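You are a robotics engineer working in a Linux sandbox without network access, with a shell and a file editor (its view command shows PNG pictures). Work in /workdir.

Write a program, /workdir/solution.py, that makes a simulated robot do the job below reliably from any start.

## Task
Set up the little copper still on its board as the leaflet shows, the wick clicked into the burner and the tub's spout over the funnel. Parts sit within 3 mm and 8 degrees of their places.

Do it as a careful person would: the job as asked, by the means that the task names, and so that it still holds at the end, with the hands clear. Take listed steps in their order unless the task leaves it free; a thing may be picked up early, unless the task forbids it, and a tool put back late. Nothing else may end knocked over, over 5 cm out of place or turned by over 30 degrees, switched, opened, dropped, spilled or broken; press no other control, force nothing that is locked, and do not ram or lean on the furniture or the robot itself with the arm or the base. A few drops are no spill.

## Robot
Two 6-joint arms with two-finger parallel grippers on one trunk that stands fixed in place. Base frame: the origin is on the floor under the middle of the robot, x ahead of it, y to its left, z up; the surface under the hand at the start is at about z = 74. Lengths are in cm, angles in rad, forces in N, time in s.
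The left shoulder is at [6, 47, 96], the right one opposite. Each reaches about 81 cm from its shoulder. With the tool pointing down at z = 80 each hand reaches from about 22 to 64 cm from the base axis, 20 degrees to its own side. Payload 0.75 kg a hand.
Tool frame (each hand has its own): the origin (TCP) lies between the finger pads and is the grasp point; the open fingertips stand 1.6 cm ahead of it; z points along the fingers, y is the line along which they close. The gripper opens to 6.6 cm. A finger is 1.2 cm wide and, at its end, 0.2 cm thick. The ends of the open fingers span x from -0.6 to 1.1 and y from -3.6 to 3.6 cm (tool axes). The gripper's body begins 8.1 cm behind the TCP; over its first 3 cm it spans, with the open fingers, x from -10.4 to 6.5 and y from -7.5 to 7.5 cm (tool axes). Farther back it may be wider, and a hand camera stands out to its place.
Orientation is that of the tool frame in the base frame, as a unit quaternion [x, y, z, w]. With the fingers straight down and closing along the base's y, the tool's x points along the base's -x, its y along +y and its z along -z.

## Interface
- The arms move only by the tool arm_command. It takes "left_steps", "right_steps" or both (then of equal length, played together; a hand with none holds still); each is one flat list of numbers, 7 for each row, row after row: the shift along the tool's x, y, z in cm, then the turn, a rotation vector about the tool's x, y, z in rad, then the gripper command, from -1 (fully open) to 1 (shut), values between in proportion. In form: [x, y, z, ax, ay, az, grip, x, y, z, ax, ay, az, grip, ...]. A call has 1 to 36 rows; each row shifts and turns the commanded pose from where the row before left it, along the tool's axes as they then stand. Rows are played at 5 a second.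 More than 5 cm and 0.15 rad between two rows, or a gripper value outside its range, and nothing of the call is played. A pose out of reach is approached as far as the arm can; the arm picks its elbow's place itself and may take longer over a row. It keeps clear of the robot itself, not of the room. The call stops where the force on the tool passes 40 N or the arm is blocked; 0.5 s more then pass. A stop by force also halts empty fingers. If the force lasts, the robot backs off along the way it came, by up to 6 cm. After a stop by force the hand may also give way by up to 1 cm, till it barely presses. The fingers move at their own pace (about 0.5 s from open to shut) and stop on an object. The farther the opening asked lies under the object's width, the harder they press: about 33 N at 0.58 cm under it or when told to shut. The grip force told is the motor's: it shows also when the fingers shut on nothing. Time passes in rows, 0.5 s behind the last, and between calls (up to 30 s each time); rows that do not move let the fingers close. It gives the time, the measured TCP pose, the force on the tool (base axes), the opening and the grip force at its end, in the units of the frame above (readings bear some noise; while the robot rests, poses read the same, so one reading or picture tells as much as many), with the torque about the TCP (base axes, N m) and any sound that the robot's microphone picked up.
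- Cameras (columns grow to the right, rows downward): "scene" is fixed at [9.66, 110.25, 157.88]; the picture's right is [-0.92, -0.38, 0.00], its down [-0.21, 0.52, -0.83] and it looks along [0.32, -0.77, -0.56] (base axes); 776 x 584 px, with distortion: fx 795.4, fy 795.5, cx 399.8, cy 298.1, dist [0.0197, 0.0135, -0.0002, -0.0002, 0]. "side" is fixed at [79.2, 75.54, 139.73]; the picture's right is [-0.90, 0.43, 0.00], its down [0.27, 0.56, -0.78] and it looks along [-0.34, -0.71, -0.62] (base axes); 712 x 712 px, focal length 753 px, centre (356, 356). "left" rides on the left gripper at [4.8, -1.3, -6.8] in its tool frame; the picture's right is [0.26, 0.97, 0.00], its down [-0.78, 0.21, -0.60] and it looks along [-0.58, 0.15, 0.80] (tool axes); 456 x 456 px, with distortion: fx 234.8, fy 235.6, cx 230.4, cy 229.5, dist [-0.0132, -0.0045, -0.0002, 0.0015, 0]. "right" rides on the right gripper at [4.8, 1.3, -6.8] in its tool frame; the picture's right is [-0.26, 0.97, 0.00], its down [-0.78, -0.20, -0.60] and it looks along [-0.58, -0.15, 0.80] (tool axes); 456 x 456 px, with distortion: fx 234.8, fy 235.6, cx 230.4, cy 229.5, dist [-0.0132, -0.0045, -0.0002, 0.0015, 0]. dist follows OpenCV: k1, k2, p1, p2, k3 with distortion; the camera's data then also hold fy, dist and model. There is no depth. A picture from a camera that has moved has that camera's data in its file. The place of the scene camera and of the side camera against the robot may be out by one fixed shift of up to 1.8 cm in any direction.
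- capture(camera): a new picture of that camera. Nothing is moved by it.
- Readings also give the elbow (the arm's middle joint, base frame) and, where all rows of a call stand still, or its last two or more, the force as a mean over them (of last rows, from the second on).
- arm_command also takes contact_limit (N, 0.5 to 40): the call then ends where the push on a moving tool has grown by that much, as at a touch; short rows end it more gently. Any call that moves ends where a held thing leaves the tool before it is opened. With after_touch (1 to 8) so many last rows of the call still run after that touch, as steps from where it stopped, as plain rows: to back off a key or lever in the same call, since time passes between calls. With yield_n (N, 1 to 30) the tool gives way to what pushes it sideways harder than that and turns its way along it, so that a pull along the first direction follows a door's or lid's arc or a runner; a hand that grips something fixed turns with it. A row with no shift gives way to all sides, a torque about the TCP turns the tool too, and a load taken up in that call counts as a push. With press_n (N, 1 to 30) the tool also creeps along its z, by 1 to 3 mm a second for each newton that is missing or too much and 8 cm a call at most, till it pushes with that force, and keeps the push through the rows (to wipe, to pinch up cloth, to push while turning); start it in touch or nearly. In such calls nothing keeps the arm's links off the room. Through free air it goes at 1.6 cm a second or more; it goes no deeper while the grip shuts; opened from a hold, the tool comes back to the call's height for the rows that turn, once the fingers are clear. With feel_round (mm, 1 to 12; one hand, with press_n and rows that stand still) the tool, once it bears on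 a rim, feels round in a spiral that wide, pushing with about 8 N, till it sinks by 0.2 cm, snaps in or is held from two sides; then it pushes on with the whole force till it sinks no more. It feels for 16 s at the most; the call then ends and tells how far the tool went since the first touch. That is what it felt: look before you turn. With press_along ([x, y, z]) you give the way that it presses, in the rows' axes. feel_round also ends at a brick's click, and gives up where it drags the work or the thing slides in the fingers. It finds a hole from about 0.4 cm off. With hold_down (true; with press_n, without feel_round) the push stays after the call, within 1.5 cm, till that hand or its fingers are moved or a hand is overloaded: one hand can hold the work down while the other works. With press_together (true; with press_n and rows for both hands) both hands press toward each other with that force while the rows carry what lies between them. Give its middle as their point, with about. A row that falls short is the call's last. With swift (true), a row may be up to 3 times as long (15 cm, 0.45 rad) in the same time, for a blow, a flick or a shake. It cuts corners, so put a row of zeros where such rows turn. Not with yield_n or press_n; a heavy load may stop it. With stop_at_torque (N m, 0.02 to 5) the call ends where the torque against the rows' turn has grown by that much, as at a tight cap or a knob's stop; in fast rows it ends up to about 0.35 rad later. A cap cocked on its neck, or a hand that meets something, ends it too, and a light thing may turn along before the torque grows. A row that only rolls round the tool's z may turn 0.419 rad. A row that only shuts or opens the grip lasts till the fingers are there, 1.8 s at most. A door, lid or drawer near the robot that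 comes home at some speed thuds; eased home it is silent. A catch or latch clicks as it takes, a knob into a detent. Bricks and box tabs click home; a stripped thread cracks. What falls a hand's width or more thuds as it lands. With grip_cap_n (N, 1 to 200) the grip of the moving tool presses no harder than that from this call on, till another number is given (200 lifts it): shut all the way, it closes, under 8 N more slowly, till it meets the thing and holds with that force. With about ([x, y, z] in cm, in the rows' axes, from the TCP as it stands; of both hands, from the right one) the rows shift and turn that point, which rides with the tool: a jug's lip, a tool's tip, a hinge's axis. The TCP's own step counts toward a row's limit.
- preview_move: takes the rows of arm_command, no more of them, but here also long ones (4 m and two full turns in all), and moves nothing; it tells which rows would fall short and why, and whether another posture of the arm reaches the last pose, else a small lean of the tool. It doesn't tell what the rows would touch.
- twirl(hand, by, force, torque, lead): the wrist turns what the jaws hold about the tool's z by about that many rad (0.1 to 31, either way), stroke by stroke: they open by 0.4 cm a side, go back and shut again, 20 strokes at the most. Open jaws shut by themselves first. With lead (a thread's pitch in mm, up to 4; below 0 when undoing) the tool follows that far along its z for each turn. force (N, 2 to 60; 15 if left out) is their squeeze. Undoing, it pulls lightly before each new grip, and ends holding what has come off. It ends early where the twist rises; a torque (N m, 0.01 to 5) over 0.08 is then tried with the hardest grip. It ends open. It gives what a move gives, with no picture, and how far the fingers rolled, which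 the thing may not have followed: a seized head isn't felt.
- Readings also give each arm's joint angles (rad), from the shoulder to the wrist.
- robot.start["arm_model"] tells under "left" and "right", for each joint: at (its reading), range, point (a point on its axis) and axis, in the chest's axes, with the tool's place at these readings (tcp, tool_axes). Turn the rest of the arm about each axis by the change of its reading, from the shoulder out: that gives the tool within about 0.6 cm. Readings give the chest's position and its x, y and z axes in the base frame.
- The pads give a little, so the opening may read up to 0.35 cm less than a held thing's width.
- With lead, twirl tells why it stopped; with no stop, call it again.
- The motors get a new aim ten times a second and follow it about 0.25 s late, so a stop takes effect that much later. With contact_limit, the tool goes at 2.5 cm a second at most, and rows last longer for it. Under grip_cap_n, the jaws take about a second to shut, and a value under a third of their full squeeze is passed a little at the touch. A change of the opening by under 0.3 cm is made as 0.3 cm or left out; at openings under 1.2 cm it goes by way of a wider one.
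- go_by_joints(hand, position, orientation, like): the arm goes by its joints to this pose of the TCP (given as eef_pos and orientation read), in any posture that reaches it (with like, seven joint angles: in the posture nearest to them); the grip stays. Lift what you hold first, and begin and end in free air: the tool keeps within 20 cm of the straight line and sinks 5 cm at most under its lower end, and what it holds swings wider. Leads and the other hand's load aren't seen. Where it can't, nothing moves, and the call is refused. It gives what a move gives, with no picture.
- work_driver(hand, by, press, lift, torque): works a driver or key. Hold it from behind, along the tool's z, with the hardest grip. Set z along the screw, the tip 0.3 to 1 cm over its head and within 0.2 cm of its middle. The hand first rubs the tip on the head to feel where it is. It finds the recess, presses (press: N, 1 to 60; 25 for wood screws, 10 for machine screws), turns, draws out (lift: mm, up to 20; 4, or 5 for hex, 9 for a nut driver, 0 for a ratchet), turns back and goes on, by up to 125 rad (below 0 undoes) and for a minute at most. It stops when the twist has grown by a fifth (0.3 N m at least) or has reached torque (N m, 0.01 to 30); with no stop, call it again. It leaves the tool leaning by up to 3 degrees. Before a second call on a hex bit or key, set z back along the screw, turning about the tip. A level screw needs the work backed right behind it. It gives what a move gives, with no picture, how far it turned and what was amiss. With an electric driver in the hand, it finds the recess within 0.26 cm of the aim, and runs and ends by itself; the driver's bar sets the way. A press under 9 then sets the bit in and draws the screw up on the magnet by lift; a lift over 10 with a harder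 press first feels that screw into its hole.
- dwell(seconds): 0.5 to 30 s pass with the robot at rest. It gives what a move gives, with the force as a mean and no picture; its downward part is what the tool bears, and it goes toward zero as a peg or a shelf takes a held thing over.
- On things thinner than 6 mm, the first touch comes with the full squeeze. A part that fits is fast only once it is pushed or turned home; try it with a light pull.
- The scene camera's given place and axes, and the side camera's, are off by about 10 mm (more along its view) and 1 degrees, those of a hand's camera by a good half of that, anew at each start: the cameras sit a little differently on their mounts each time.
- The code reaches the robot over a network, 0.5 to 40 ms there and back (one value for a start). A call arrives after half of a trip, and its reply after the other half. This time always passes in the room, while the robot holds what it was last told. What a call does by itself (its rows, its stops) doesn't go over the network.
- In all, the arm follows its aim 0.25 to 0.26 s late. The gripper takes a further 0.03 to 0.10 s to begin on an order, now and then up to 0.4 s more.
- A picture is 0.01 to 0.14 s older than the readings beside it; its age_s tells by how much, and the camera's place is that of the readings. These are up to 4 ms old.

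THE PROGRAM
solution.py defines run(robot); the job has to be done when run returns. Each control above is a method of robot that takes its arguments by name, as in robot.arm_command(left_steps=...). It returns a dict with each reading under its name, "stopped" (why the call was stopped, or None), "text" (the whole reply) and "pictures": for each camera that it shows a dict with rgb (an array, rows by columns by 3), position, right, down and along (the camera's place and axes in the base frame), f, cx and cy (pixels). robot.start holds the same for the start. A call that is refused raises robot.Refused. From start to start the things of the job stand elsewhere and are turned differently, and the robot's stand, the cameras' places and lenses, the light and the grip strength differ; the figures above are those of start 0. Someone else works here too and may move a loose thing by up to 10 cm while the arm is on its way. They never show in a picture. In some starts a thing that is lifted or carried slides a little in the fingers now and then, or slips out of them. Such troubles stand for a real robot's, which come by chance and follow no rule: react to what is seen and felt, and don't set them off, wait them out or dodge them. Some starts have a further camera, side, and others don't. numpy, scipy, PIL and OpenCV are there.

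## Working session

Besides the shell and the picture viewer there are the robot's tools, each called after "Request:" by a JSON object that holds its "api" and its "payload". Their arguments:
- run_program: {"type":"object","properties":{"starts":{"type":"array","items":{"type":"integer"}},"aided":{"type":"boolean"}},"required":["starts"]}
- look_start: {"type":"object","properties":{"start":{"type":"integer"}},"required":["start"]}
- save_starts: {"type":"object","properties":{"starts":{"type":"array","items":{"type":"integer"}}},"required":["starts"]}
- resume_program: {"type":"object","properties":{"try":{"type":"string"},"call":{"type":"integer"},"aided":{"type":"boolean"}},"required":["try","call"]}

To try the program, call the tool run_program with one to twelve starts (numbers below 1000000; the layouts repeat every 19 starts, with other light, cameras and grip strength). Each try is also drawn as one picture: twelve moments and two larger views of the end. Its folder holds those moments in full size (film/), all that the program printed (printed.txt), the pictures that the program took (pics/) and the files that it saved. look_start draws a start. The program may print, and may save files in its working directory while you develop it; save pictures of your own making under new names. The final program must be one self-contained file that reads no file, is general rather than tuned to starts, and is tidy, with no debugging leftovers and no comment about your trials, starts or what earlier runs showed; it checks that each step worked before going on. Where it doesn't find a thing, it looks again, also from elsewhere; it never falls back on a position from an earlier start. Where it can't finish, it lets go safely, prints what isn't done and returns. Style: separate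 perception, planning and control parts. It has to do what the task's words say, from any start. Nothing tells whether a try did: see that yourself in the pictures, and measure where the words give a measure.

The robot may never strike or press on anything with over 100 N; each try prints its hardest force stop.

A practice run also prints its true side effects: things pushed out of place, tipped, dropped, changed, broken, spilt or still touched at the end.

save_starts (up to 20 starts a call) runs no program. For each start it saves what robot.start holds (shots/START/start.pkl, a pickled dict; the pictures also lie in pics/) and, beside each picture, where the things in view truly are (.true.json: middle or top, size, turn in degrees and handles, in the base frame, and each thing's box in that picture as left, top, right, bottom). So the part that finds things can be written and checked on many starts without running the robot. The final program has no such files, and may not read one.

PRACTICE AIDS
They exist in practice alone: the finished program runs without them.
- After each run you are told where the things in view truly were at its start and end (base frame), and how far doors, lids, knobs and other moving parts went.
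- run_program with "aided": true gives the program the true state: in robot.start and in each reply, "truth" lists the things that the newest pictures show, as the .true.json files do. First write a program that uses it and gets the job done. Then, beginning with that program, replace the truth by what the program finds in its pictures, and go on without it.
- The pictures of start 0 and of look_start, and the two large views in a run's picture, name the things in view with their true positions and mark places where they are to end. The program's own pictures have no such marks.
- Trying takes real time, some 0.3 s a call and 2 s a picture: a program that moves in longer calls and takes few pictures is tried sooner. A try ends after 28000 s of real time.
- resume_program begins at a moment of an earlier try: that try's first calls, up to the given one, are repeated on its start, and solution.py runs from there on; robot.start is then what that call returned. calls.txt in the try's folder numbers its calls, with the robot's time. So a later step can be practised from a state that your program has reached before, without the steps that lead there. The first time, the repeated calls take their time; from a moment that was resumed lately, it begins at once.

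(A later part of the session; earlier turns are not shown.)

```bash
cd /workdir && wc -l src/*.py && cat src/a_geometry.py src/b_shapes.py
```

```text
   140 src/a_geometry.py
   173 src/b_shapes.py
   239 src/c_parts.py
   167 src/d_picture.py
   141 src/e_belief.py
   109 src/f_tracker.py
   229 src/g_finder.py
   138 src/h_space.py
   301 src/i_plans.py
   111 src/j_arm.py
   158 src/k_rig.py
   211 src/l_skills.py
    54 src/m_job.py
  2171 total
from contextlib import contextmanager, suppress
from copy import copy
from dataclasses import dataclass, replace
from functools import cache, cached_property
from itertools import combinations, product, takewhile

import cv2
import numpy as np
from scipy.sparse.csgraph import dijkstra
from scipy.spatial import ConvexHull, cKDTree
from scipy.spatial.transform import Rotation


class Trouble(Exception):
    """A step did not work."""


class NoWay(Trouble):
    """There is no free route."""


# =====================================================================================
# Geometry (cm, rad; a pose is a 4 x 4 matrix, a twist is [shift, turn] about the origin)
# =====================================================================================

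UP = np.array([0.0, 0.0, 1.0])
DEG = np.pi / 180


def unit(v):
    v = np.asarray(v, float)
    return v / (np.linalg.norm(v, axis=-1, keepdims=True) + 1e-12)


def wrap(angle):
    return (angle + np.pi) % (2 * np.pi) - np.pi


def rot_about(axis, angle):
    """Turns about x, y or z (axis 0, 1 or 2), one for each angle."""
    i, j = (axis + 1) % 3, (axis + 2) % 3
    result = np.zeros(np.shape(angle) + (3, 3))
    result[..., axis, axis] = 1
    result[..., i, i] = result[..., j, j] = np.cos(angle)
    result[..., j, i] = np.sin(angle)
    result[..., i, j] = -result[..., j, i]
    return result


def rot_y(angle):
    return rot_about(1, angle)


def rot_z(angle):
    return rot_about(2, angle)


def skew(v):
    return np.array([[0, -v[2], v[1]], [v[2], 0, -v[0]], [-v[1], v[0], 0]])


def rot_exp(v):
    return Rotation.from_rotvec(v).as_matrix()


def rot_log(rotation):
    return Rotation.from_matrix(rotation).as_rotvec()


def rot_onto(axis, start=UP):
    """The shortest turn that takes the direction start to the direction axis."""
    axis, start = unit(axis), unit(start)
    cross = np.cross(start, axis)
    if np.linalg.norm(cross) < 1e-9:
        return np.eye(3) if axis @ start > 0 else rot_y(np.pi)
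    return rot_exp(unit(cross) * np.arctan2(np.linalg.norm(cross), axis @ start))


def pose(position=(0, 0, 0), rotation=np.eye(3)):
    result = np.zeros(np.broadcast_shapes(np.shape(position)[:-1], np.shape(rotation)[:-2]) + (4, 4))
    result[..., :3, :3], result[..., :3, 3], result[..., 3, 3] = rotation, position, 1
    return result


def inverse(a):
    return np.linalg.inv(a)


def apply(a, points):
    """Points given in frame a, as seen from outside; many poses give many sets of points."""
    return np.asarray(points, float) @ np.swapaxes(a[..., :3, :3], -1, -2) + (a[:3, 3] if a.ndim == 2 else a[..., None, :3, 3])


def shifted(a, shift):
    return pose(a[..., :3, 3] + shift, a[..., :3, :3])


def nudged(a, step):
    """The pose a, shifted by step[:3] and turned about its own origin by step[3:]."""
    return pose(a[..., :3, 3] + step[..., :3], rot_exp(step[..., 3:]) @ a[..., :3, :3])


def difference(a, b):
    """The step that nudges pose b to pose a."""
    return np.r_[a[:3, 3] - b[:3, 3], rot_log(a[:3, :3] @ b[:3, :3].T)]


def adjoint(origin, axes=None):
    """Maps a step about origin, given in these axes, to a twist."""
    axes = np.eye(3) if axes is None else axes
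    result = np.zeros((6, 6))
    result[:3, :3] = result[3:, 3:] = axes
    result[:3, 3:] = skew(origin) @ axes
    return result


def upright(place):
    return place[2, 2] > 0.97


def heading(v):
    return np.arctan2(v[..., 1], v[..., 0])


def angle_between(a, b):
    return np.arccos(np.clip((unit(a) * unit(b)).sum(-1), -1, 1))


def grid(*axes):
    return np.stack(np.meshgrid(*axes, indexing="ij"), -1).reshape(-1, len(axes))


def thinned(points, spacing):
    """Some of the points, no two of them nearer than spacing (one number, or one for each point)."""
    near = cKDTree(points).query_ball_point(points, spacing)
    keep = np.ones(len(points), bool)
    for index, others in enumerate(near):
        if keep[index]:
            keep[[other for other in others if other > index]] = False
    return points[keep]

# =====================================================================================
# Solids: each lists its edges as seen from a point, is hit by rays and tells distances
# =====================================================================================


class Lathe:
    """An outline of (radius, height) points, counter-clockwise, turned round its z axis."""

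    def __init__(self, outline, paint, place=None, rims=True, flanks=True):
        self.outline = np.array(outline, float)
        self.paint, self.rims, self.flanks = paint, rims, flanks
        self.place = pose() if place is None else place
        self.start = self.outline
        self.run = np.roll(self.outline, -1, axis=0) - self.outline
        self.normal = unit(self.run[:, ::-1] * [1, -1])
        self.solid = self.start[:, 0] + np.abs(self.run[:, 0]) > 1e-6
        low, high = self.outline[:, 1].min(), self.outline[:, 1].max()
        self.middle = np.array([0, 0, (low + high) / 2])
        self.reach = np.hypot(self.outline[:, 0].max(), (high - low) / 2)

    def edges(self, eye, spacing):
        """Points, tangents, outward directions and whether each is on a contour."""
        found = []
        before = np.roll(self.normal, 1, axis=0)
        for (r, z), n0, n1 in zip(self.outline, before, self.normal):
            if r < 1e-6 or not self.rims:
                continue
            count = int(np.clip(2 * np.pi * r / spacing, 12, 160))
            angle = (np.arange(count) + 0.37) * 2 * np.pi / count
            out = np.c_[np.cos(angle), np.sin(angle), np.zeros(count)]
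            points = r * out + z * UP
            view = unit(eye - points)
            face0, face1 = ((view * (n[0] * out + n[1] * UP)).sum(1) > 0 for n in (n0, n1))
            contour = (face0 != face1) & (n0[0] * n1[1] - n0[1] * n1[0] > 0)
            keep = contour | (face0 & face1 & (n0 @ n1 < 0.8))
            mean = unit(n0 + n1)
            found.append([a[keep] for a in (points, np.cross(UP, out), mean[0] * out + mean[1] * UP, contour)])
        for (r, z), run, n in zip(self.start[self.solid], self.run[self.solid], self.normal[self.solid]):
            length = np.linalg.norm(run)
            if n[0] < 0.05 or length < 0.4 * spacing or not self.flanks:
                continue
            cosine = (r - n[1] * (eye[2] - z) / n[0]) / (np.hypot(eye[0], eye[1]) + 1e-9)
            if abs(cosine) >= 1:
                continue
            count = int(np.ceil(length / spacing))
            along = ((np.arange(count) + 0.5) / count)[:, None]
            for side in (-1, 1):
                out = rot_z(heading(eye) + side * np.arccos(cosine))[:, 0]
                line = run[0] * out + run[1] * UP
                ones = np.ones((count, 1))
                found.append([r * out + z * UP + along * line, ones * line / length,
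                              ones * (n[0] * out + n[1] * UP), np.ones(count, bool)])
        return found

    def hit(self, eye, rays):
        """How far each ray goes before it meets the solid."""
        (r0, z0), (dr, dz) = self.start[self.solid].T, self.run[self.solid].T
        flat = np.abs(dz) < 1e-6
        slope = dr / np.where(flat, 1, dz)
        base, grow = r0 + slope * (eye[2] - z0), slope * rays[:, 2:]
        across, toward = (rays[:, :2] ** 2).sum(1)[:, None], (rays[:, :2] @ eye[:2])[:, None]
        a, b, c = across - grow ** 2, toward - base * grow, eye[:2] @ eye[:2] - base ** 2
        with np.errstate(invalid="ignore", divide="ignore"):
            root = np.sqrt(b * b - a * c)
            best = np.full(len(rays), np.inf)
            for t in ((-b - root) / a, (-b + root) / a):
                part = (eye[2] + t * rays[:, 2:] - z0) / dz
                best = np.minimum(best, np.where((part >= 0) & (part <= 1) & (t > 0) & ~flat, t, np.inf).min(1))
            if flat.any():
                t = (z0[flat] - eye[2]) / rays[:, 2:]
                part = (np.sqrt(eye[:2] @ eye[:2] + 2 * t * toward + t * t * across) - r0[flat]) / dr[flat]
                best = np.minimum(best, np.where((part >= 0) & (part <= 1) & (t > 0), t, np.inf).min(1))
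        return best

    def distance(self, points):
        """From each point to the surface; below zero inside."""
        offset = np.c_[np.hypot(points[:, 0], points[:, 1]), points[:, 2]][:, None] - self.start[self.solid]
        run = self.run[self.solid]
        along = np.clip((offset * run).sum(-1) / (run * run).sum(-1), 0, 1)
        level = offset[..., 1] / np.where(np.abs(run[:, 1]) < 1e-9, 1e-9, run[:, 1])
        inside = ((level >= 0) & (level < 1) & (level * run[:, 0] > offset[..., 0])).sum(1) % 2
        return np.linalg.norm(offset - along[..., None] * run, axis=-1).min(1) * (1 - 2 * inside)

    def skin(self, spacing):
        """Points all over the surface."""
        points = []
        for start, run in zip(self.start[self.solid], self.run[self.solid]):
            for r, z in np.linspace(start, start + run, int(np.linalg.norm(run) / spacing) + 1, endpoint=False):
                angle = np.linspace(0, 2 * np.pi, int(2 * np.pi * r / spacing) + 1, endpoint=False) + 7 * z
                points.append(r * rot_z(angle)[..., 0] + z * UP)
        return np.vstack(points)


class Convex:
    """The convex hull of some corners; lines lists the edges that may be matched in pictures."""

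    def __init__(self, corners, paint, lines=(), place=None):
        self.corners, self.paint = np.array(corners, float), paint
        self.lines = np.array(lines, float).reshape(-1, 2, 3)
        self.place = pose() if place is None else place
        self.planes = np.unique(ConvexHull(self.corners).equations.round(6), axis=0)
        self.middle = (self.corners.min(0) + self.corners.max(0)) / 2
        self.reach = np.linalg.norm(self.corners - self.middle, axis=1).max()

    def edges(self, eye, spacing):
        found = []
        for a, b in self.lines:
            count = int(np.clip(np.linalg.norm(b - a) / spacing, 2, 70))
            faces = self.planes[np.argsort(-(self.planes @ np.r_[(a + b) / 2, 1]))[:2]]
            facing = faces @ np.r_[eye, 1] > 0
            ones = np.ones((count, 1))
            found.append([a + (np.arange(count)[:, None] + 0.5) / count * (b - a), ones * unit(b - a),
                          ones * unit(faces[:, :3].sum(0)), np.full(count, facing[0] != facing[1])])
        return found

    def hit(self, eye, rays):
        rate = rays @ self.planes[:, :3].T
        rate = np.where(np.abs(rate) < 1e-9, 1e-9, rate)
        t = -(self.planes @ np.r_[eye, 1]) / rate
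        enter, leave = np.where(rate < 0, t, 0).max(1), np.where(rate > 0, t, np.inf).min(1)
        return np.where(enter < leave, enter, np.inf)

    def distance(self, points):
        return (points @ self.planes[:, :3].T + self.planes[:, 3]).max(1)

    def skin(self, spacing):
        points = [self.corners]
        for a, b, c in self.corners[ConvexHull(self.corners).simplices]:
            shares = grid(*[np.linspace(0, 1, int(np.linalg.norm(end - a) / spacing) + 2) for end in (b, c)])
            points.append(a + shares[shares.sum(1) < 1 + 1e-9] @ [b - a, c - a])
        return np.vstack(points)


def block(low, high, paint, place=None):
    corners = np.array([[x, y, z] for x in (low[0], high[0]) for y in (low[1], high[1]) for z in (low[2], high[2])])
    lines = [(a, b) for i, a in enumerate(corners) for b in corners[:i] if (a != b).sum() == 1]
    return Convex(corners, paint, lines, place)


def ring(inner, outer, low, high, paint, x=0.0):
    return Lathe([(inner, low), (outer, low), (outer, high), (inner, high)], paint, pose((x, 0, 0)))


def tube(path, radius, paint):
    """A round tube along a path of (x, z) points."""
    path = np.array([(x, 0, z) for x, z in path], float)
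    return [Lathe([(0, 0), (radius, 0), (radius, length), (0, length)], paint, pose(a, rot_onto(b - a)), rims=False)
            for a, b, length in zip(path, path[1:], np.linalg.norm(np.diff(path, axis=0), axis=1))]


def cast(solids, eye, rays):
    """For (solid, pose) pairs and unit rays: the range of the first hit, and which pair it is on."""
    depth, which = np.full(len(rays), np.inf), np.full(len(rays), -1)
    for index, (solid, place) in enumerate(solids):
        to_middle = apply(place, solid.middle) - eye
        near = np.flatnonzero(to_middle @ to_middle - np.maximum(rays @ to_middle, 0) ** 2 < solid.reach ** 2)
        if len(near):
            t = solid.hit((eye - place[:3, 3]) @ place[:3, :3], rays[near] @ place[:3, :3])
            first = t < depth[near]
            depth[near[first]], which[near[first]] = t[first], index
    return depth, which


def skin_of(shape, spacing):
    return thinned(np.vstack([apply(solid.place, solid.skin(spacing / 2)) for solid in shape]), spacing)


def placed(shape, place):
    shape = [copy(solid) for solid in shape]
    for solid in shape:
        solid.place = place @ solid.place
    return shape
```

```bash
cd /workdir && cat src/c_parts.py
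```

```text
# =====================================================================================
# The kit: shapes (origin under the middle, z up), how each part is held, and where it goes
# =====================================================================================

TABLE = 74.0
TABLE_SPAN = np.array([(29.0, -52.0), (88.0, 62.0)])

# Clusters of redness, blueness and brightness against the table: three means, then three spreads.
PAINTS = {
    "table": [(0.01, 0.0, -0.03, 0.03, 0.02, 0.12), (0.04, 0.01, -0.2, 0.04, 0.03, 0.25)],
    "brass": [(0.49, -0.58, -0.7, 0.12, 0.15, 0.3), (0.39, -0.42, 0.06, 0.04, 0.08, 0.23)],
    "copper": [(0.55, -0.2, -0.11, 0.11, 0.09, 0.41), (0.71, -0.28, -0.19, 0.05, 0.05, 0.21),
               (0.87, -0.4, -0.82, 0.24, 0.11, 0.27)],
    "glass": [(0.02, 0.33, -0.48, 0.09, 0.13, 0.26)],
    "iron": [(0.16, 0.09, -0.73, 0.04, 0.04, 0.31)],
    "oak": [(0.4, -0.17, 0.11, 0.04, 0.04, 0.23)],
    "walnut": [(0.47, -0.02, -0.2, 0.04, 0.04, 0.16)],
    "steel": [(0.18, 0.13, 0.3, 0.04, 0.04, 0.25)],
    "white": [(0.18, 0.16, 0.75, 0.04, 0.04, 0.17)],
    "paper": [(0.31, 0.06, 0.2, 0.09, 0.05, 0.32), (0.17, 0.16, 0.77, 0.03, 0.04, 0.17)],
    "robot": [(0.19, 0.16, -0.62, 0.03, 0.03, 0.35)],
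}

SHAPES = {
    "board": [block((-15, -6.5, 0), (15, 6.5, 1.4), "walnut"),
              ring(4.53, 4.78, 1.4, 2.0, "brass", -8), ring(2.42, 2.68, 1.4, 2.0, "brass", -8),
              ring(2.14, 2.4, 1.4, 2.0, "brass", 11.5),
              Lathe([(0, 1.4), (0.78, 1.4), (0.78, 2.8), (0.6, 3.0), (0, 3.0)], "brass", pose((4, 0, 0)))],
    "holder": [block((-17.35, -2.6, 0), (17.35, 2.6, 0.7), "oak"),
               ring(0.6, 1.19, 0.7, 5.05, "oak", -2.95), ring(0.6, 1.19, 0.7, 2.12, "oak", 9.05),
               ring(0.4, 1.19, 0.7, 2.92, "oak", -8.95),
               ring(0.67, 1.19, 0.7, 2.1, "oak", -14.8), ring(0.67, 1.19, 0.7, 2.1, "oak", 14.8)],
    "leaflet": [block((-21, 0, 0), (21, 0.5, 29.7), "paper", pose((0, 0, 0.2), rot_about(0, -27 * DEG))),
                Convex(grid((-21, 21), (-3, -0.7), (-0.1, 0)), "table")],
    "burner": [Lathe([(0, 0), (2.3, 0), (2.3, 2.14), (1.92, 2.6), (0.72, 2.6), (0.65, 2.46), (0.65, 1.5), (0, 1.5)],
                     "brass")],
    "wick": [Lathe([(0, 0), (0.58, 0), (0.58, 0.83), (1, 0.83), (1, 1.74), (0, 1.74)], "steel"),
             Lathe([(0, 1.74), (0.36, 1.74), (0.36, 2.6), (0, 2.6)], "steel")],
    "trivet": [ring(4.02, 4.4, 0, 1.16, "iron"), ring(4.02, 4.4, 5.0, 6.2, "iron")]
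    + [block((4.09, -0.78, 1.16), (4.33, 0.78, 5.0), "iron", pose(rotation=rot_z(turn * DEG)))
       for turn in (45, 135, 225, 315)],
    "boiler": [Lathe([(0, 0), (3.88, 0), (3.88, 0.6), (4.74, 0.6), (5.39, 2.43), (5.28, 4.73), (4.11, 6.45),
                      (2.64, 7.28), (2.64, 8.8), (2.38, 8.8), (2.38, 7.3), (1.99, 7.3), (1.99, 6.8), (4, 5),
                      (4, 1), (0, 1)], "copper")],
    "sieve": [Lathe([(0, 0), (2.2, 0), (2.2, 0.26), (0.29, 0.26), (0.29, 2.06), (0.74, 2.06), (0.74, 2.94),
                     (0.61, 3.2), (0, 3.2)], "steel")],
    "helmet": [Lathe([(0, 0), (2.12, 0), (2.12, 0.8), (2.62, 0.8), (2.9, 2.8), (2.05, 4.42), (0.93, 5.32), (0, 5.32)],
                     "copper"),
               Lathe([(0.62, 5.32), (0.94, 5.32), (0.94, 6.6), (0.69, 6.6), (0.62, 6.45)], "brass")],
    "flask": [Lathe([(0, 0), (2, 0), (2, 3.53), (0.98, 4.37), (0.98, 5.6), (0.7, 5.6), (0.7, 4.37), (0, 4.37)],
                    "glass")],
    "funnel": [Lathe([(0, 0), (0.56, 0), (0.56, 1.0), (1.07, 1.0), (1.07, 1.35), (1.9, 2.13), (1.9, 3.1),
                      (1.69, 3.1), (1.69, 2.08), (0, 1)], "steel")],
    "pillar": [Lathe([(0, 0), (2.41, 0), (2.41, 1.26), (1.71, 1.7), (1.7, 6.47), (2.6, 7.18), (2.6, 7.8),
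                      (1.38, 7.8), (1.38, 8.25), (1.2, 8.5), (0, 8.5)], "oak")],
    "tub": [Lathe([(0, 0), (3.57, 0), (3.57, 7.8), (3.28, 7.8), (3.28, 1.12), (0, 1.12)], "copper")]
    + tube([(3.5, 2.07), (7.1, 1.65), (7.5, 1.36), (7.5, 0.62)], 0.3, "brass"),
    "coil": [Lathe([(0, 0), (3.2, 0), (3.2, 0.29), (0, 0.29)], "copper"),
             Lathe([(2.1, 0.29), (2.89, 0.29), (2.89, 5.7), (2.1, 5.7)], "copper", rims=False),
             Lathe([(0, 6.52), (0.92, 6.52), (0.92, 8.4), (0.69, 8.4), (0.62, 8.25), (0.62, 7), (0, 7)], "brass")],
    "pipe": tube([(-6, 4.45), (-6, 6.08), (-5.87, 6.68), (-5.14, 6.97), (5.24, 5.57), (5.96, 4.76), (6, 3.81),
                  (6, 1.53)], 0.52, "copper")
    + [Lathe([(0, 6.45), (0.69, 6.45), (0.69, 9.1), (0.46, 9.1), (0.46, 7.4), (0, 7.4)], "brass", pose((-2.4, 0, 0)))]
    + [Lathe([(0, 0), (0.5, 0), (0.5, 1.19), (0.94, 1.19), (0.94, 1.55), (0, 1.55)], "brass", pose(foot))
       for foot in ((-6, 0, 2.9), (6, 0, 0))],
    "thermometer": [Lathe([(0, 0), (0.3, 0), (0.3, 2.3), (1.9, 2.3), (1.9, 3.2), (1.78, 3.4), (0, 3.4)], "steel"),
                    Lathe([(0, 3.4), (1.6, 3.4), (1.6, 3.42), (0, 3.42)], "white", rims=False, flanks=False)],
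}


@dataclass(frozen=True)
class Hold:
    """The fingers close on a band of this radius; their tips stay above height tip and reach past the contact."""
    radius: float
    tip: float
    reach: float
    wall: float = 0.0
    x: float = 0.0
    force: float = 200.0
    lean: float = 0.4

    @property
    def width(self):
        return self.wall or 2 * self.radius

    @property
    def approach_opening(self):
        return min(OPEN, self.width + (1.4 if self.wall else 2.0))

    @property
    def release_opening(self):
        return min(OPEN, self.width + 1.2)


@dataclass(frozen=True, eq=False)
class Seat:
    """A part ends at this pose on its base (None is the table), after sliding in by depth.

    It is let go at the height early over that pose.
    """
    base: str | None
    place: np.ndarray
    depth: float = 0.0
    early: float = 0.0


HOLDS = {
    "burner": Hold(2.3, 0.85, 0.55),
    "wick": Hold(1.0, 0.9, 0.35),
    "trivet": Hold(4.21, 4.9, 0.65, wall=0.38),
    "boiler": Hold(2.64, 7.4, 0.55),
    "sieve": Hold(0.74, 1.9, 0.5),
    "helmet": Hold(0.94, 5.45, 0.45),
    "flask": Hold(2.0, 2.1, 0.7, force=15.0),
    "funnel": Hold(1.9, 1.9, 0.5),
    "pillar": Hold(2.6, 6.7, 0.6),
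    "tub": Hold(3.43, 6.5, 0.65, wall=0.29),
    "coil": Hold(0.92, 7.05, 0.55),
    "pipe": Hold(0.69, 7.6, 0.6, x=-2.4),
    "thermometer": Hold(1.9, 2.1, 0.5),
}
WICK_BY_ITS_TOP = Hold(0.36, 1.87, 0.4, lean=-0.5)

# In the leaflet's order.
SEATS = {
    "burner": Seat("board", pose((-8, 0, 1.4)), 0.6),
    "wick": Seat("burner", pose((0, 0, 1.77)), 0.83, early=0.35),
    "trivet": Seat("board", pose((-8, 0, 1.4)), 0.6),
    "boiler": Seat("trivet", pose((0, 0, 5.6)), 0.6),
    "sieve": Seat("boiler", pose((0, 0, 7.3)), 1.5),
    "helmet": Seat("boiler", pose((0, 0, 8.0)), 0.8),
    "flask": Seat("board", pose((11.5, 0, 1.4)), 0.6),
    "funnel": Seat("flask", pose((0, 0, 4.6)), 1.0),
    "pillar": Seat("board", pose((4, 0, 1.4)), 1.6),
    "tub": Seat("pillar", pose((0, 0, 7.8)), 0.7),
    "coil": Seat("tub", pose((0, 0, 1.12)), 6.68),
    "pipe": Seat("coil", pose((-6, 0, 7.21)), 1.19),
    "thermometer": Seat("pipe", pose((-2.4, 0, 7.4)), 1.7),
}

# Parts whose turn about their upright axis matters, and parts that may wait in the holder.
KEYED = ("tub", "pipe")
IN_HOLDER = {"pipe": pose((3.05, 0, 0.95)), "thermometer": pose((-8.95, 0, 1.3))}

# =====================================================================================
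# The robot: its hands' shapes and its arms' linkage
# =====================================================================================

SIDES = ("left", "right")
OPEN = 6.6
PLATFORM = [block((-30, -70, 60), (20.5, 70, 83.5), "robot")]


def finger_shape(sign):
    """One finger in the tool frame, with the gripper shut."""
    corner = {name: np.multiply(point, (1, sign, 1)) for name, point in dict(
        front=(0.69, 0, 1.6), back=(-0.31, 0, 1.6), front_out=(0.7, 0.14, 1.6), back_out=(-0.31, 0.15, 1.6),
        knee=(1.74, 0.54, -3.75), knee_out=(1.75, 2.58, -3.79), heel=(-2.66, 0.64, -5.21),
        heel_out=(-2.66, 2.54, -5.21), window=(0.05, 0.19, -0.17), window_front=(0.91, 0.55, -4.26),
        window_back=(-1.76, 0.65, -5.51)).items()}
    lines = [("front", "back"), ("back", "heel"), ("front_out", "knee_out"), ("front", "knee"),
             ("window", "window_front"), ("window", "window_back")]
    root = [(x, sign * y, z) for y in (0.75, 2.9)
            for x, z in ((1.85, -3.85), (2.9, -5.1), (2.65, -8.2), (-2.05, -8.2), (-2.75, -6.2), (-2.66, -5.21))]
    blade = [point for name, point in corner.items() if not name.startswith("window")]
    return [Convex(blade, "robot", [(corner[a], corner[b]) for a, b in lines]), Convex(root, "robot")]


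def palm_shape(camera_y):
    """The rail, the camera, the box on the far side and the motor."""
    return [block((-2.6, -7.5, -11.3), (2.6, 7.5, -8.1), "robot"),
            block((2.6, camera_y - 1.3, -10.6), (6.5, camera_y + 1.3, -8.1), "robot"),
            block((-10.6, -2.6, -15), (-2.6, 2.6, -9.5), "robot"),
            block((-3, -3.5, -22), (3, 3.5, -11.3), "robot")]


FINGERS = {sign: finger_shape(sign) for sign in (1, -1)}
PALMS = {"left": palm_shape(-1.3), "right": palm_shape(1.3)}
LIMB = [Lathe([(0, -2), (4, -2), (4, 32), (0, 32)], "robot")]


def tool_axes(bearing, pitch):
    """Fingers pointing down, then swung up by pitch toward the bearing; they close along a level line."""
    return rot_z(bearing) @ rot_y(np.pi - np.asarray(pitch))


@dataclass(frozen=True)
class Linkage:
    """One arm: the pose of its shoulder, and what is to be added to its six joints' readings."""
    sign: int
    base: np.ndarray
    offsets: np.ndarray

    UPPER, BEND, FORE, HAND = np.hypot(30, 5.955), np.arctan2(5.955, 30), 30.0, 19.98
    LOW = np.array([-1.75, -1.815, 0.55, -3.054, 0.25, -3.054])
    HIGH = np.array([1.75, 1.221, 3.0, 3.054, 2.199, 3.054])

    @classmethod
    def nominal(cls, side):
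        sign = -1 if side == "left" else 1
        return cls(sign, pose((6, -47 * sign, 96)), np.zeros(6))

    def frames(self, joints):
        """For each row of joints: the six joints' frames, each after its own turn."""
        q = np.moveaxis(joints + self.offsets, -1, 0)
        waist = self.base @ pose(rotation=rot_z(self.sign * q[0]))
        upper = waist @ pose(rotation=rot_y(q[1] + self.BEND))
        fore = upper @ pose(self.UPPER * UP, rot_y(q[2] - self.BEND))
        roll = fore @ pose(self.FORE * UP, rot_z(self.sign * q[3]))
        bend = roll @ pose(rotation=rot_y(q[4]))
        return waist, upper, fore, roll, bend, bend @ pose(self.HAND * UP, rot_z(self.sign * q[5]))

    def tool(self, joints):
        return self.frames(joints)[-1]

    def twists(self, joints):
        """The tool's twist for a turn of each joint, as columns."""
        frames = np.array(self.frames(joints))
        axes = frames[np.arange(6), :3, [2, 1, 1, 2, 1, 2]] * np.array([self.sign, 1, 1] + [self.sign, 1, self.sign])[:, None]
        return np.c_[np.cross(frames[:, :3, 3], axes), axes].T

    def solve(self, tools):
        """The joints for these tool poses; the wrist always bends the same way."""
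        local = inverse(self.base) @ tools
        wrist = local[..., :3, 3] - self.HAND * local[..., :3, 2]
        bearing, level = heading(wrist), np.hypot(wrist[..., 0], wrist[..., 1])
        cosine = (level ** 2 + wrist[..., 2] ** 2 - self.UPPER ** 2 - self.FORE ** 2) / (2 * self.UPPER * self.FORE)
        elbow = np.arccos(np.clip(cosine, -1, 1))
        upper = np.arctan2(level, wrist[..., 2]) - np.arctan2(np.sin(elbow), self.UPPER / self.FORE + np.cos(elbow))
        rest = np.swapaxes(rot_z(bearing) @ rot_y(upper + elbow), -1, -2) @ local[..., :3, :3]
        joints = np.stack([self.sign * bearing, upper - self.BEND, elbow + self.BEND,
                           self.sign * heading(rest[..., 2]), np.arccos(np.clip(rest[..., 2, 2], -1, 1)),
                           self.sign * np.arctan2(rest[..., 2, 1], -rest[..., 2, 0])], -1)
        return wrap(joints - self.offsets)

    def room(self, joints):
        """How far the joints stay from their limits; elbow and wrist are also kept from stretching out."""
        return np.minimum(joints - self.LOW, self.HIGH - joints).min(-1)
```

```bash
cd /workdir && cat src/d_picture.py src/e_belief.py src/f_tracker.py
```

```text
# =====================================================================================
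# Perception: pictures, and where a model's edges lie in them
# =====================================================================================

EDGE_COLOURS = np.array([[0.33, 0.33, 0.33], [0.75, -0.75, 0.0], [0.3, 0.3, -0.6]], np.float32)


class Picture:
    def __init__(self, side, data):
        self.side = side
        self.arms = {}
        self.rgb = np.asarray(data["rgb"])
        self.size = np.array(self.rgb.shape[1::-1])
        self.focal = np.array([data["f"], data.get("fy", data["f"])])
        self.centre = np.array([data["cx"], data["cy"]])
        self.dist = np.array(data.get("dist", np.zeros(5)), float)
        u, _, v = np.linalg.svd(np.c_[data["right"], data["down"], data["along"]])
        self.told = pose(data["position"], u @ v)
        self.contrast = cv2.GaussianBlur(self.rgb.astype(np.float32) @ EDGE_COLOURS.T, (0, 0), 0.5)

    def project(self, view, points):
        """Pixels of points for a camera at pose view; those out of the lens's range land far outside."""
        local = (np.asarray(points) - view[:3, 3]) @ view[:3, :3]
        x, y = np.moveaxis(local[..., :2] / np.maximum(local[..., 2:], 1e-3), -1, 0)
        r2 = x * x + y * y
        k1, k2, p1, p2, k3 = self.dist
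        gain = 1 + r2 * (k1 + r2 * (k2 + r2 * k3))
        bent = np.stack([x * gain + 2 * p1 * x * y + p2 * (r2 + 2 * x * x),
                         y * gain + 2 * p2 * x * y + p1 * (r2 + 2 * y * y)], -1)
        return np.where(((r2 < 3) & (local[..., 2] > 0.5))[..., None], bent * self.focal + self.centre, -1e4)

    def rays(self, view, pixels):
        matrix = np.array([[self.focal[0], 0, self.centre[0]], [0, self.focal[1], self.centre[1]], [0, 0, 1]])
        flat = cv2.undistortPoints(np.asarray(pixels, float).reshape(-1, 1, 2), matrix, self.dist).reshape(-1, 2)
        return unit(np.c_[flat, np.ones(len(flat))]) @ view[:3, :3].T

    def holds(self, pixels, border=3):
        return ((pixels > border) & (pixels < self.size - 1 - border)).all(-1)

    def edge_strength(self, pixels, normals, offsets):
        """The colour's slope across each edge point, at these offsets along its normal."""
        spots = pixels[:, None] + offsets[:, None] * normals[:, None]
        along = normals[:, None, ::-1] * [1, -1]
        slope = 0
        for side in (-1.3, 0, 1.3):
            for sign in (-1, 1):
                at = (spots + side * along + sign * 0.6 * normals[:, None]).astype(np.float32)
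                slope = slope + sign * cv2.remap(self.contrast, at, None, cv2.INTER_CUBIC,
                                                 borderMode=cv2.BORDER_REPLICATE)
        return np.linalg.norm(slope, axis=-1) / 3.6

    @cached_property
    def tints(self):
        """At half size: each pixel's redness, blueness and brightness, as logarithms against the table's."""
        logs = np.log(cv2.resize(self.rgb.astype(np.float32), None, fx=0.5, fy=0.5, interpolation=cv2.INTER_AREA) + 12)
        tints = logs @ np.array([[1, 0, 1 / 3], [-1, -1, 1 / 3], [0, 1, 1 / 3]], np.float32)
        green = -cv2.blur(tints[..., :2], (5, 5)).max(-1)
        return tints - np.median(tints[green >= np.percentile(green, 85)], axis=0)

    @cached_property
    def paints(self):
        """At half size: the log-likelihood of each paint at each pixel."""
        result = {}
        for paint, clusters in PAINTS.items():
            density = sum((1 + (((self.tints - row[:3]) / row[3:]) ** 2).sum(-1) / 8) ** -5.5 / np.prod(row[3:])
                          for row in np.array(clusters, np.float32))
            result[paint] = np.log(density / len(clusters) + 0.02)
        return result

    @cached_property
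    def table_top(self):
        """At half size: the convex hull of the table's colour."""
        green = cv2.erode((self.paints["table"] > 5).astype(np.uint8), np.ones((5, 5)))
        return cv2.fillConvexPoly(green, cv2.convexHull(cv2.findNonZero(green)), 1) > 0 if green.any() else green > 0

    @cached_property
    def edge_maps(self):
        """For eight directions of the normal: how clearly an edge runs through each pixel, from 0 to 1."""
        slopes = np.stack([cv2.Sobel(self.contrast, -1, *order) for order in ((1, 0), (0, 1))], -1) / 8
        normals = rot_z(np.arange(8) * np.pi / 8)[:, :2, 0].T.astype(np.float32)
        across = np.sqrt(((slopes @ normals) ** 2).sum(2))
        clear = np.maximum(across - np.roll(across, 4, axis=-1), 0)
        return clear / (clear + 5)

    def edge_nearness(self, pixels, normals, radius):
        """For sets of edge points: how clear an edge with the same normal lies within about radius pixels."""
        size = 2 * int(radius) + 1
        maps = cv2.GaussianBlur(cv2.dilate(self.edge_maps, np.ones((size, size))), (0, 0), 0.3 + radius / 2)
        x, y = np.moveaxis(np.clip(pixels + 0.5, 0, self.size - 1).astype(int), -1, 0)
        return np.where(self.holds(pixels, 0), maps[y, x, np.round(heading(normals) * 8 / np.pi).astype(int) % 8], 0.3)


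class Outline:
    """The visible edge points of the wanted bodies; each body is a list of solids with a pose.

    moves tells how each point's pixel follows seven numbers for each wanted body: its shift, its turn,
    and by how many pixels it looks fatter than it is. rates is the part of that along the point's normal.
    """

    def __init__(self, picture, view, bodies, wanted, step=4.0):
        self.picture = picture
        eye, focal = view[:3, 3], picture.focal[0]
        solids = [(solid, place @ solid.place) for shape, place in bodies.values() for solid in shape]
        found = []
        for index, name in enumerate(wanted):
            shape, body_place = bodies[name]
            for number, solid in enumerate(shape):
                place = body_place @ solid.place
                offset = apply(place, solid.middle) - eye
                distance = np.linalg.norm(offset)
                if offset @ view[:3, 2] < 0.55 * distance - solid.reach:
                    continue
                for points, tangents, outward, contour in solid.edges(apply(inverse(place), eye), step * distance / focal):
                    found.append(np.c_[apply(place, points), tangents @ place[:3, :3].T, outward @ place[:3, :3].T,
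                                       contour, np.full((len(points), 2), (index, number))])
        table = np.vstack(found + [np.zeros((0, 12))])
        table = table[picture.holds(picture.project(view, table[:, :3]))]
        sight = table[:, :3] + 0.03 * table[:, 6:9] - eye
        table = table[cast(solids, eye, unit(sight))[0] > np.linalg.norm(sight, axis=1) - 0.12]
        points = table[:, :3]
        pixels = picture.project(view, points)
        slopes = np.stack([picture.project(view, points + 0.01 * axis) - pixels for axis in np.eye(3)], -1) / 0.01
        normals = unit(np.einsum("nij,nj->ni", slopes, table[:, 3:6]))[:, ::-1] * [1, -1]
        normals *= np.where(np.einsum("ni,nij,nj->n", normals, slopes, table[:, 6:9]) < 0, -1, 1)[:, None]
        contour = table[:, 9] > 0
        keep = ~self._crowded(pixels, normals, contour, step)
        self.pixels, self.normals, self.contour = pixels[keep], normals[keep], contour[keep]
        self.body, self.solid = table[keep, 10].astype(int), table[keep, 11].astype(int)
        levers = points[keep] - np.array([bodies[name][1][:3, 3] for name in wanted])[self.body]
        slopes = np.concatenate([slopes[keep], np.cross(levers[:, None], slopes[keep]),
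                                 (self.normals * self.contour[:, None])[..., None]], -1)
        owner = self.body[:, None] == np.arange(len(wanted))
        self.moves = (slopes[:, :, None] * owner[:, None, :, None]).reshape(len(slopes), 2, 7 * len(wanted))
        self.rates = np.einsum("ni,nik->nk", self.normals, self.moves)

    @staticmethod
    def _crowded(pixels, normals, contour, step):
        """Creases that run so close beside another edge that the picture blurs the two into one."""
        crowded = np.zeros(len(pixels), bool)
        if len(pixels):
            a, b = cKDTree(pixels).query_pairs(step, output_type="ndarray").T
            gap = np.abs(((pixels[a] - pixels[b]) * normals[a]).sum(1))
            close = (np.abs((normals[a] * normals[b]).sum(1)) > 0.9) & (gap > 0.5) & (gap < 2.5)
            crowded[a[close]] = crowded[b[close]] = True
        return crowded & ~contour

    def candidates(self, reach, count=4):
        """For each point: the offsets of the strongest picture edges along its normal, and their worth."""
        if not len(self.pixels):
            return np.zeros((0, count)), np.zeros((0, count))
        offsets = np.arange(-reach - 0.5, reach + 0.6, 0.5)
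        strength = self.picture.edge_strength(self.pixels, self.normals, offsets)
        left, middle, right = strength[:, :-2], strength[:, 1:-1], strength[:, 2:]
        peak = np.where((middle > left) & (middle >= right), middle, 0)
        where = offsets[1:-1] + 0.25 * (left - right) / np.minimum(left + right - 2 * middle, -1e-6) * (peak > 0)
        best = np.argsort(-peak, axis=1)[:, :count]
        peak, where = np.take_along_axis(peak, best, 1), np.take_along_axis(where, best, 1)
        worth = peak ** 2 / (peak ** 2 + 4.0 ** 2) * np.sqrt(peak / (peak[:, :1] + 1e-6))
        return where, worth * np.where(self.contour, 1.0, 0.6)[:, None]


def soft_match(where, worth, moved, blur):
    """Each point's likely edge offset, and its weight, once the points have moved by so many pixels."""
    likely = worth * np.exp(-0.5 * ((where - moved[:, None]) / blur) ** 2)
    total = likely.sum(1)
    return (likely * where).sum(1) / (total + 1e-9), total / (total + 0.25)

# =====================================================================================
# Perception: one Kalman filter for the arms' true shape, the cameras' mounts and the things' poses
# =====================================================================================


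class Belief:
    """A tree of frames: things ride on the table (None), on a hand (its side's name) or on another thing."""

    SHOULDER = (0.6, 0.6, 0.5, 0.006, 0.006, 0.006)
    OFFSETS = (0.008, 0.01, 0.012, 0.03, 0.03, 0.03)
    SLACK = np.array([1.5, 2.5, 2.5, 3.5, 3.5, 3.5]) * 1e-3
    MOUNT = (0.5, 0.5, 0.6, 0.009, 0.009, 0.009)

    def __init__(self):
        self.value, self.parent, self.block, self.shape = {}, {}, {}, {}
        self.joints = {}
        self.cov = np.zeros((0, 0))

    def branch(self):
        """A copy to try something on."""
        other = copy(self)
        other.__dict__ = {key: item.copy() for key, item in self.__dict__.items()}
        return other

    def adopt(self, other):
        self.__dict__ = other.__dict__

    def put(self, name, value, spread, parent=None):
        """Sets a frame anew; spread is its uncertainty along and about its own axes."""
        if name not in self.block:
            self.block[name] = slice(len(self.cov), len(self.cov) + 6)
            self.cov = np.pad(self.cov, (0, 6))
        self.value[name], self.parent[name] = value, parent
        self.cov[self.block[name]] = self.cov[:, self.block[name]] = 0
        self.loosen(name, spread)

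    def loosen(self, name, spread, axes=np.eye(6)):
        self.cov[self.block[name], self.block[name]] += (axes * np.square(spread)) @ axes.T

    def add_arm(self, side, joints, mount):
        self.joints[side] = joints
        self.put((side, "shoulder"), Linkage.nominal(side).base, self.SHOULDER)
        self.put((side, "offsets"), np.zeros(6), self.OFFSETS)
        self.put((side, "slack"), np.zeros(6), self.SLACK)
        self.put((side, "camera"), mount, self.MOUNT, side)

    def add_thing(self, name, place, spread, parent=None):
        self.put(name, inverse(self.pose(parent)) @ place, spread, parent)
        self.shape[name] = SHAPES[name]

    def move_arm(self, side, joints, width):
        """The joints' slack changes the more, the farther they turn."""
        kept = np.exp(-np.abs(joints - self.joints[side]) / 0.25)
        block = self.block[side, "slack"]
        self.value[side, "slack"] = self.value[side, "slack"] * kept
        self.cov[block] *= kept[:, None]
        self.cov[:, block] *= kept
        self.loosen((side, "slack"), self.SLACK * np.sqrt(1 - kept ** 2))
        self.joints[side] = joints
        for sign, shape in FINGERS.items():
            self.put((side, sign), pose((0, sign * width / 2, 0)), (0, 0.02, 0, 0, 0, 0), side)
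            self.shape[side, sign] = shape

    def recall(self, picture):
        """Puts the arms as they stood for this picture."""
        for side, (joints, width) in picture.arms.items():
            self.move_arm(side, joints, width)

    def forget(self, name):
        self.shape.pop(name, None)

    def hand_over(self, name, parent):
        """Lets a thing ride on another frame from now on."""
        place, block = self.pose(name), self.block[name]
        change = np.eye(len(self.cov))
        change[block] = inverse(adjoint(place[:3, 3], place[:3, :3])) @ (self.slopes(name) - self.slopes(parent))
        self.cov = change @ self.cov @ change.T
        self.value[name], self.parent[name] = inverse(self.pose(parent)) @ place, parent

    def linkage(self, side):
        return replace(Linkage.nominal(side), base=self.value[side, "shoulder"],
                       offsets=self.value[side, "offsets"] + self.value[side, "slack"])

    def pose(self, name):
        if name in SIDES:
            return self.linkage(name).tool(self.joints[name])
        return pose() if name is None else self.pose(self.parent[name]) @ self.value[name]

    def chain(self, name):
        """A frame, the one that it rides on, and so on."""
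        return [] if name is None else [name] + self.chain(self.parent.get(name))

    def root(self, name):
        """The hand that carries a thing, or else the thing on the table that does."""
        return self.chain(name)[-1]

    def things(self):
        return [name for name in self.shape if name in SHAPES]

    def bodies(self):
        """Everything that can hide something or be in the way, as shapes with poses."""
        bodies = {name: (shape, self.pose(name)) for name, shape in self.shape.items()}
        for side in SIDES:
            frames = self.linkage(side).frames(self.joints[side])
            bodies.update({(side, "upper"): (LIMB, frames[1]), (side, "fore"): (LIMB, frames[2]),
                           (side, "palm"): (PALMS[side], frames[5])})
        return bodies

    def slopes(self, name):
        """How a frame's twist follows from a change of the filter's state."""
        if name is None:
            return np.zeros((6, len(self.cov)))
        if name in SIDES:
            result = self.slopes((name, "shoulder"))
            for part in ("offsets", "slack"):
                result[:, self.block[name, part]] = self.linkage(name).twists(self.joints[name])
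            return result
        result, place = self.slopes(self.parent[name]), self.pose(name)
        result[:, self.block[name]] = adjoint(place[:3, 3], place[:3, :3])
        return result

    def relative(self, name, other):
        """How a frame's step against another frame follows from a change of the state."""
        return inverse(adjoint(self.pose(name)[:3, 3])) @ (self.slopes(name) - self.slopes(other))

    def doubt(self, name, other):
        """The standard deviation of a frame's origin against another frame, in its worst direction."""
        slopes = self.relative(name, other)[:3]
        return np.sqrt(np.linalg.eigvalsh(slopes @ self.cov @ slopes.T)[-1])

    def learn(self, slopes, noise, weights, pull):
        """Takes in a measurement of slopes @ state + noise, given in information form."""
        reach = self.cov @ slopes.T
        gain = reach @ inverse(np.eye(len(slopes)) + weights @ (slopes @ reach + noise))
        self.cov = self.cov - gain @ weights @ reach.T
        self.cov = (self.cov + self.cov.T) / 2
        state = gain @ pull
        for name, value in self.value.items():
            step = state[self.block[name]]
            self.value[name] = value + step if value.ndim == 1 else value @ nudged(pose(), step)


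class Fit:
    """Lays the edges of some bodies onto a picture's, as far as the belief's doubts allow."""

    NOISE = np.array([0.015, 0.015, 0.015, 0.002, 0.002, 0.002, 0.3])
    FEWEST = 12

    def __init__(self, belief, picture, names):
        self.belief, self.picture = belief, picture
        camera = (picture.side, "camera")
        self.view = belief.pose(camera)
        self.bodies = {name: body for name, body in belief.bodies().items() if name != (picture.side, "palm")}
        self.names, self.scores = list(names), {}
        self.outline = self._outline(np.zeros(7 * len(names)))
        if len(self.outline.pixels) < self.FEWEST:
            return
        self.slopes = np.vstack([np.pad(belief.relative(name, camera), ((0, 1), (0, 0))) for name in names])
        self.noise = np.diag(np.tile(self.NOISE ** 2, len(names)))
        self.spread = self.slopes @ belief.cov @ self.slopes.T + self.noise
        self.steps = self._search()
        for blur in (2.2, 1.4, 0.9):
            self._refine(blur)
        for index, name in enumerate(names):
            own = (self.outline.body == index) & self.outline.contour
            if own.sum() >= self.FEWEST:
                self.scores[name] = self.weight[own].mean() / 0.8

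    def _outline(self, steps):
        moved = {name: (self.bodies[name][0], nudged(self.bodies[name][1], step[:6]))
                 for name, step in zip(self.names, steps.reshape(-1, 7))}
        return Outline(self.picture, self.view, {**self.bodies, **moved}, self.names)

    def _search(self):
        """Tries many likely steps, then ever finer changes of the best ones."""
        outline, dice = self.outline, np.random.default_rng(0)
        values, vectors = np.linalg.eigh(self.spread)
        root = vectors * np.sqrt(np.maximum(values, 0))
        _, sizes, axes = np.linalg.svd(outline.rates @ root / np.sqrt(len(outline.rates)), full_matrices=False)
        if sizes[0] < 1.0:
            return np.zeros(len(root))
        root, sizes = root @ axes[sizes > 0.5].T, sizes[sizes > 0.5]
        some = dice.permutation(len(outline.pixels))[:250]
        moves = (outline.moves[some] @ root).reshape(-1, len(sizes)).T
        trials = 1.3 * dice.normal(size=(2000, len(sizes)))
        for radius in np.geomspace(np.clip(sizes[0] / 3, 1.5, 6), 0.8, 7):
            pixels = outline.pixels[some] + (trials @ moves).reshape(len(trials), -1, 2)
            nearness = self.picture.edge_nearness(pixels, outline.normals[some], radius).mean(1)
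            best = trials[np.argsort(0.5 * (trials ** 2).sum(1) - 70 * nearness)[:50]]
            trials = np.repeat(best, 12, axis=0)
            trials = np.r_[best, trials + np.minimum(0.7 * radius / sizes, 0.6) * dice.normal(size=trials.shape)]
        return root @ best[0]

    def _refine(self, blur):
        self.outline = self._outline(self.steps)
        where, worth = self.outline.candidates(round(2.5 * blur + 1))
        drawn = self.outline.rates @ (self.steps * np.tile([1, 1, 1, 1, 1, 1, 0], len(self.names)))
        for _ in range(4):
            target, self.weight = soft_match(where, worth, self.outline.rates @ self.steps - drawn, blur)
            self.target = target + drawn
            weights, pull = self._information(self.weight / blur ** 2)
            self.steps = self.spread @ np.linalg.solve(np.eye(len(pull)) + weights @ self.spread, pull)

    def _information(self, weight):
        weighted = self.outline.rates.T * weight
        return weighted @ self.outline.rates, weighted @ self.target

    def commit(self, least=0.6):
        """Teaches the belief what the bodies show that fit well enough; returns their names."""
        good = [name for name, score in self.scores.items() if score >= least]
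        if good:
            used = np.isin(self.outline.body, [self.names.index(name) for name in good])
            self.belief.learn(self.slopes, self.noise, *self._information(self.weight * used))
        return good


SURE = 0.7
JOLT = np.array([1, 1, 1, 0.25, 0.25, 0.25])


def jolt(belief, name, size):
    """Allows for a thing having moved by about size; one that stands on the table stays level."""
    level = belief.parent[name] is None and upright(belief.pose(name))
    belief.loosen(name, size * JOLT * ((1, 1, 0, 0, 0, 0.4) if level else 1))


def track(belief, picture, watched):
    """Follows the things near the camera, group by group; returns how well each that shows fits.

    The watched things come last, and are also sought farther from where they are believed to be.
    """
    groups, scores = {}, {}
    for name in belief.things():
        if np.linalg.norm(belief.pose(name)[:3, 3] - picture.told[:3, 3]) < 42 and name != "leaflet":
            groups.setdefault(belief.root(name), []).append(name)
    for names in sorted(groups.values(), key=lambda names: (any(name in watched for name in names), -len(names))):
        best = Fit(belief.branch(), picture, names)
        for name in (name for name in names if name in watched):
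            for size in (0.25, 0.9):
                if best.scores.get(name, 1) < 0.95 - 0.15 * size:
                    trial = belief.branch()
                    jolt(trial, name, size)
                    fit = Fit(trial, picture, names)
                    if fit.scores.get(name, 0) > max(best.scores[name] + 0.05, SURE):
                        best = fit
        best.commit(SURE)
        belief.adopt(best.belief)
        scores.update(best.scores)
    return scores
```

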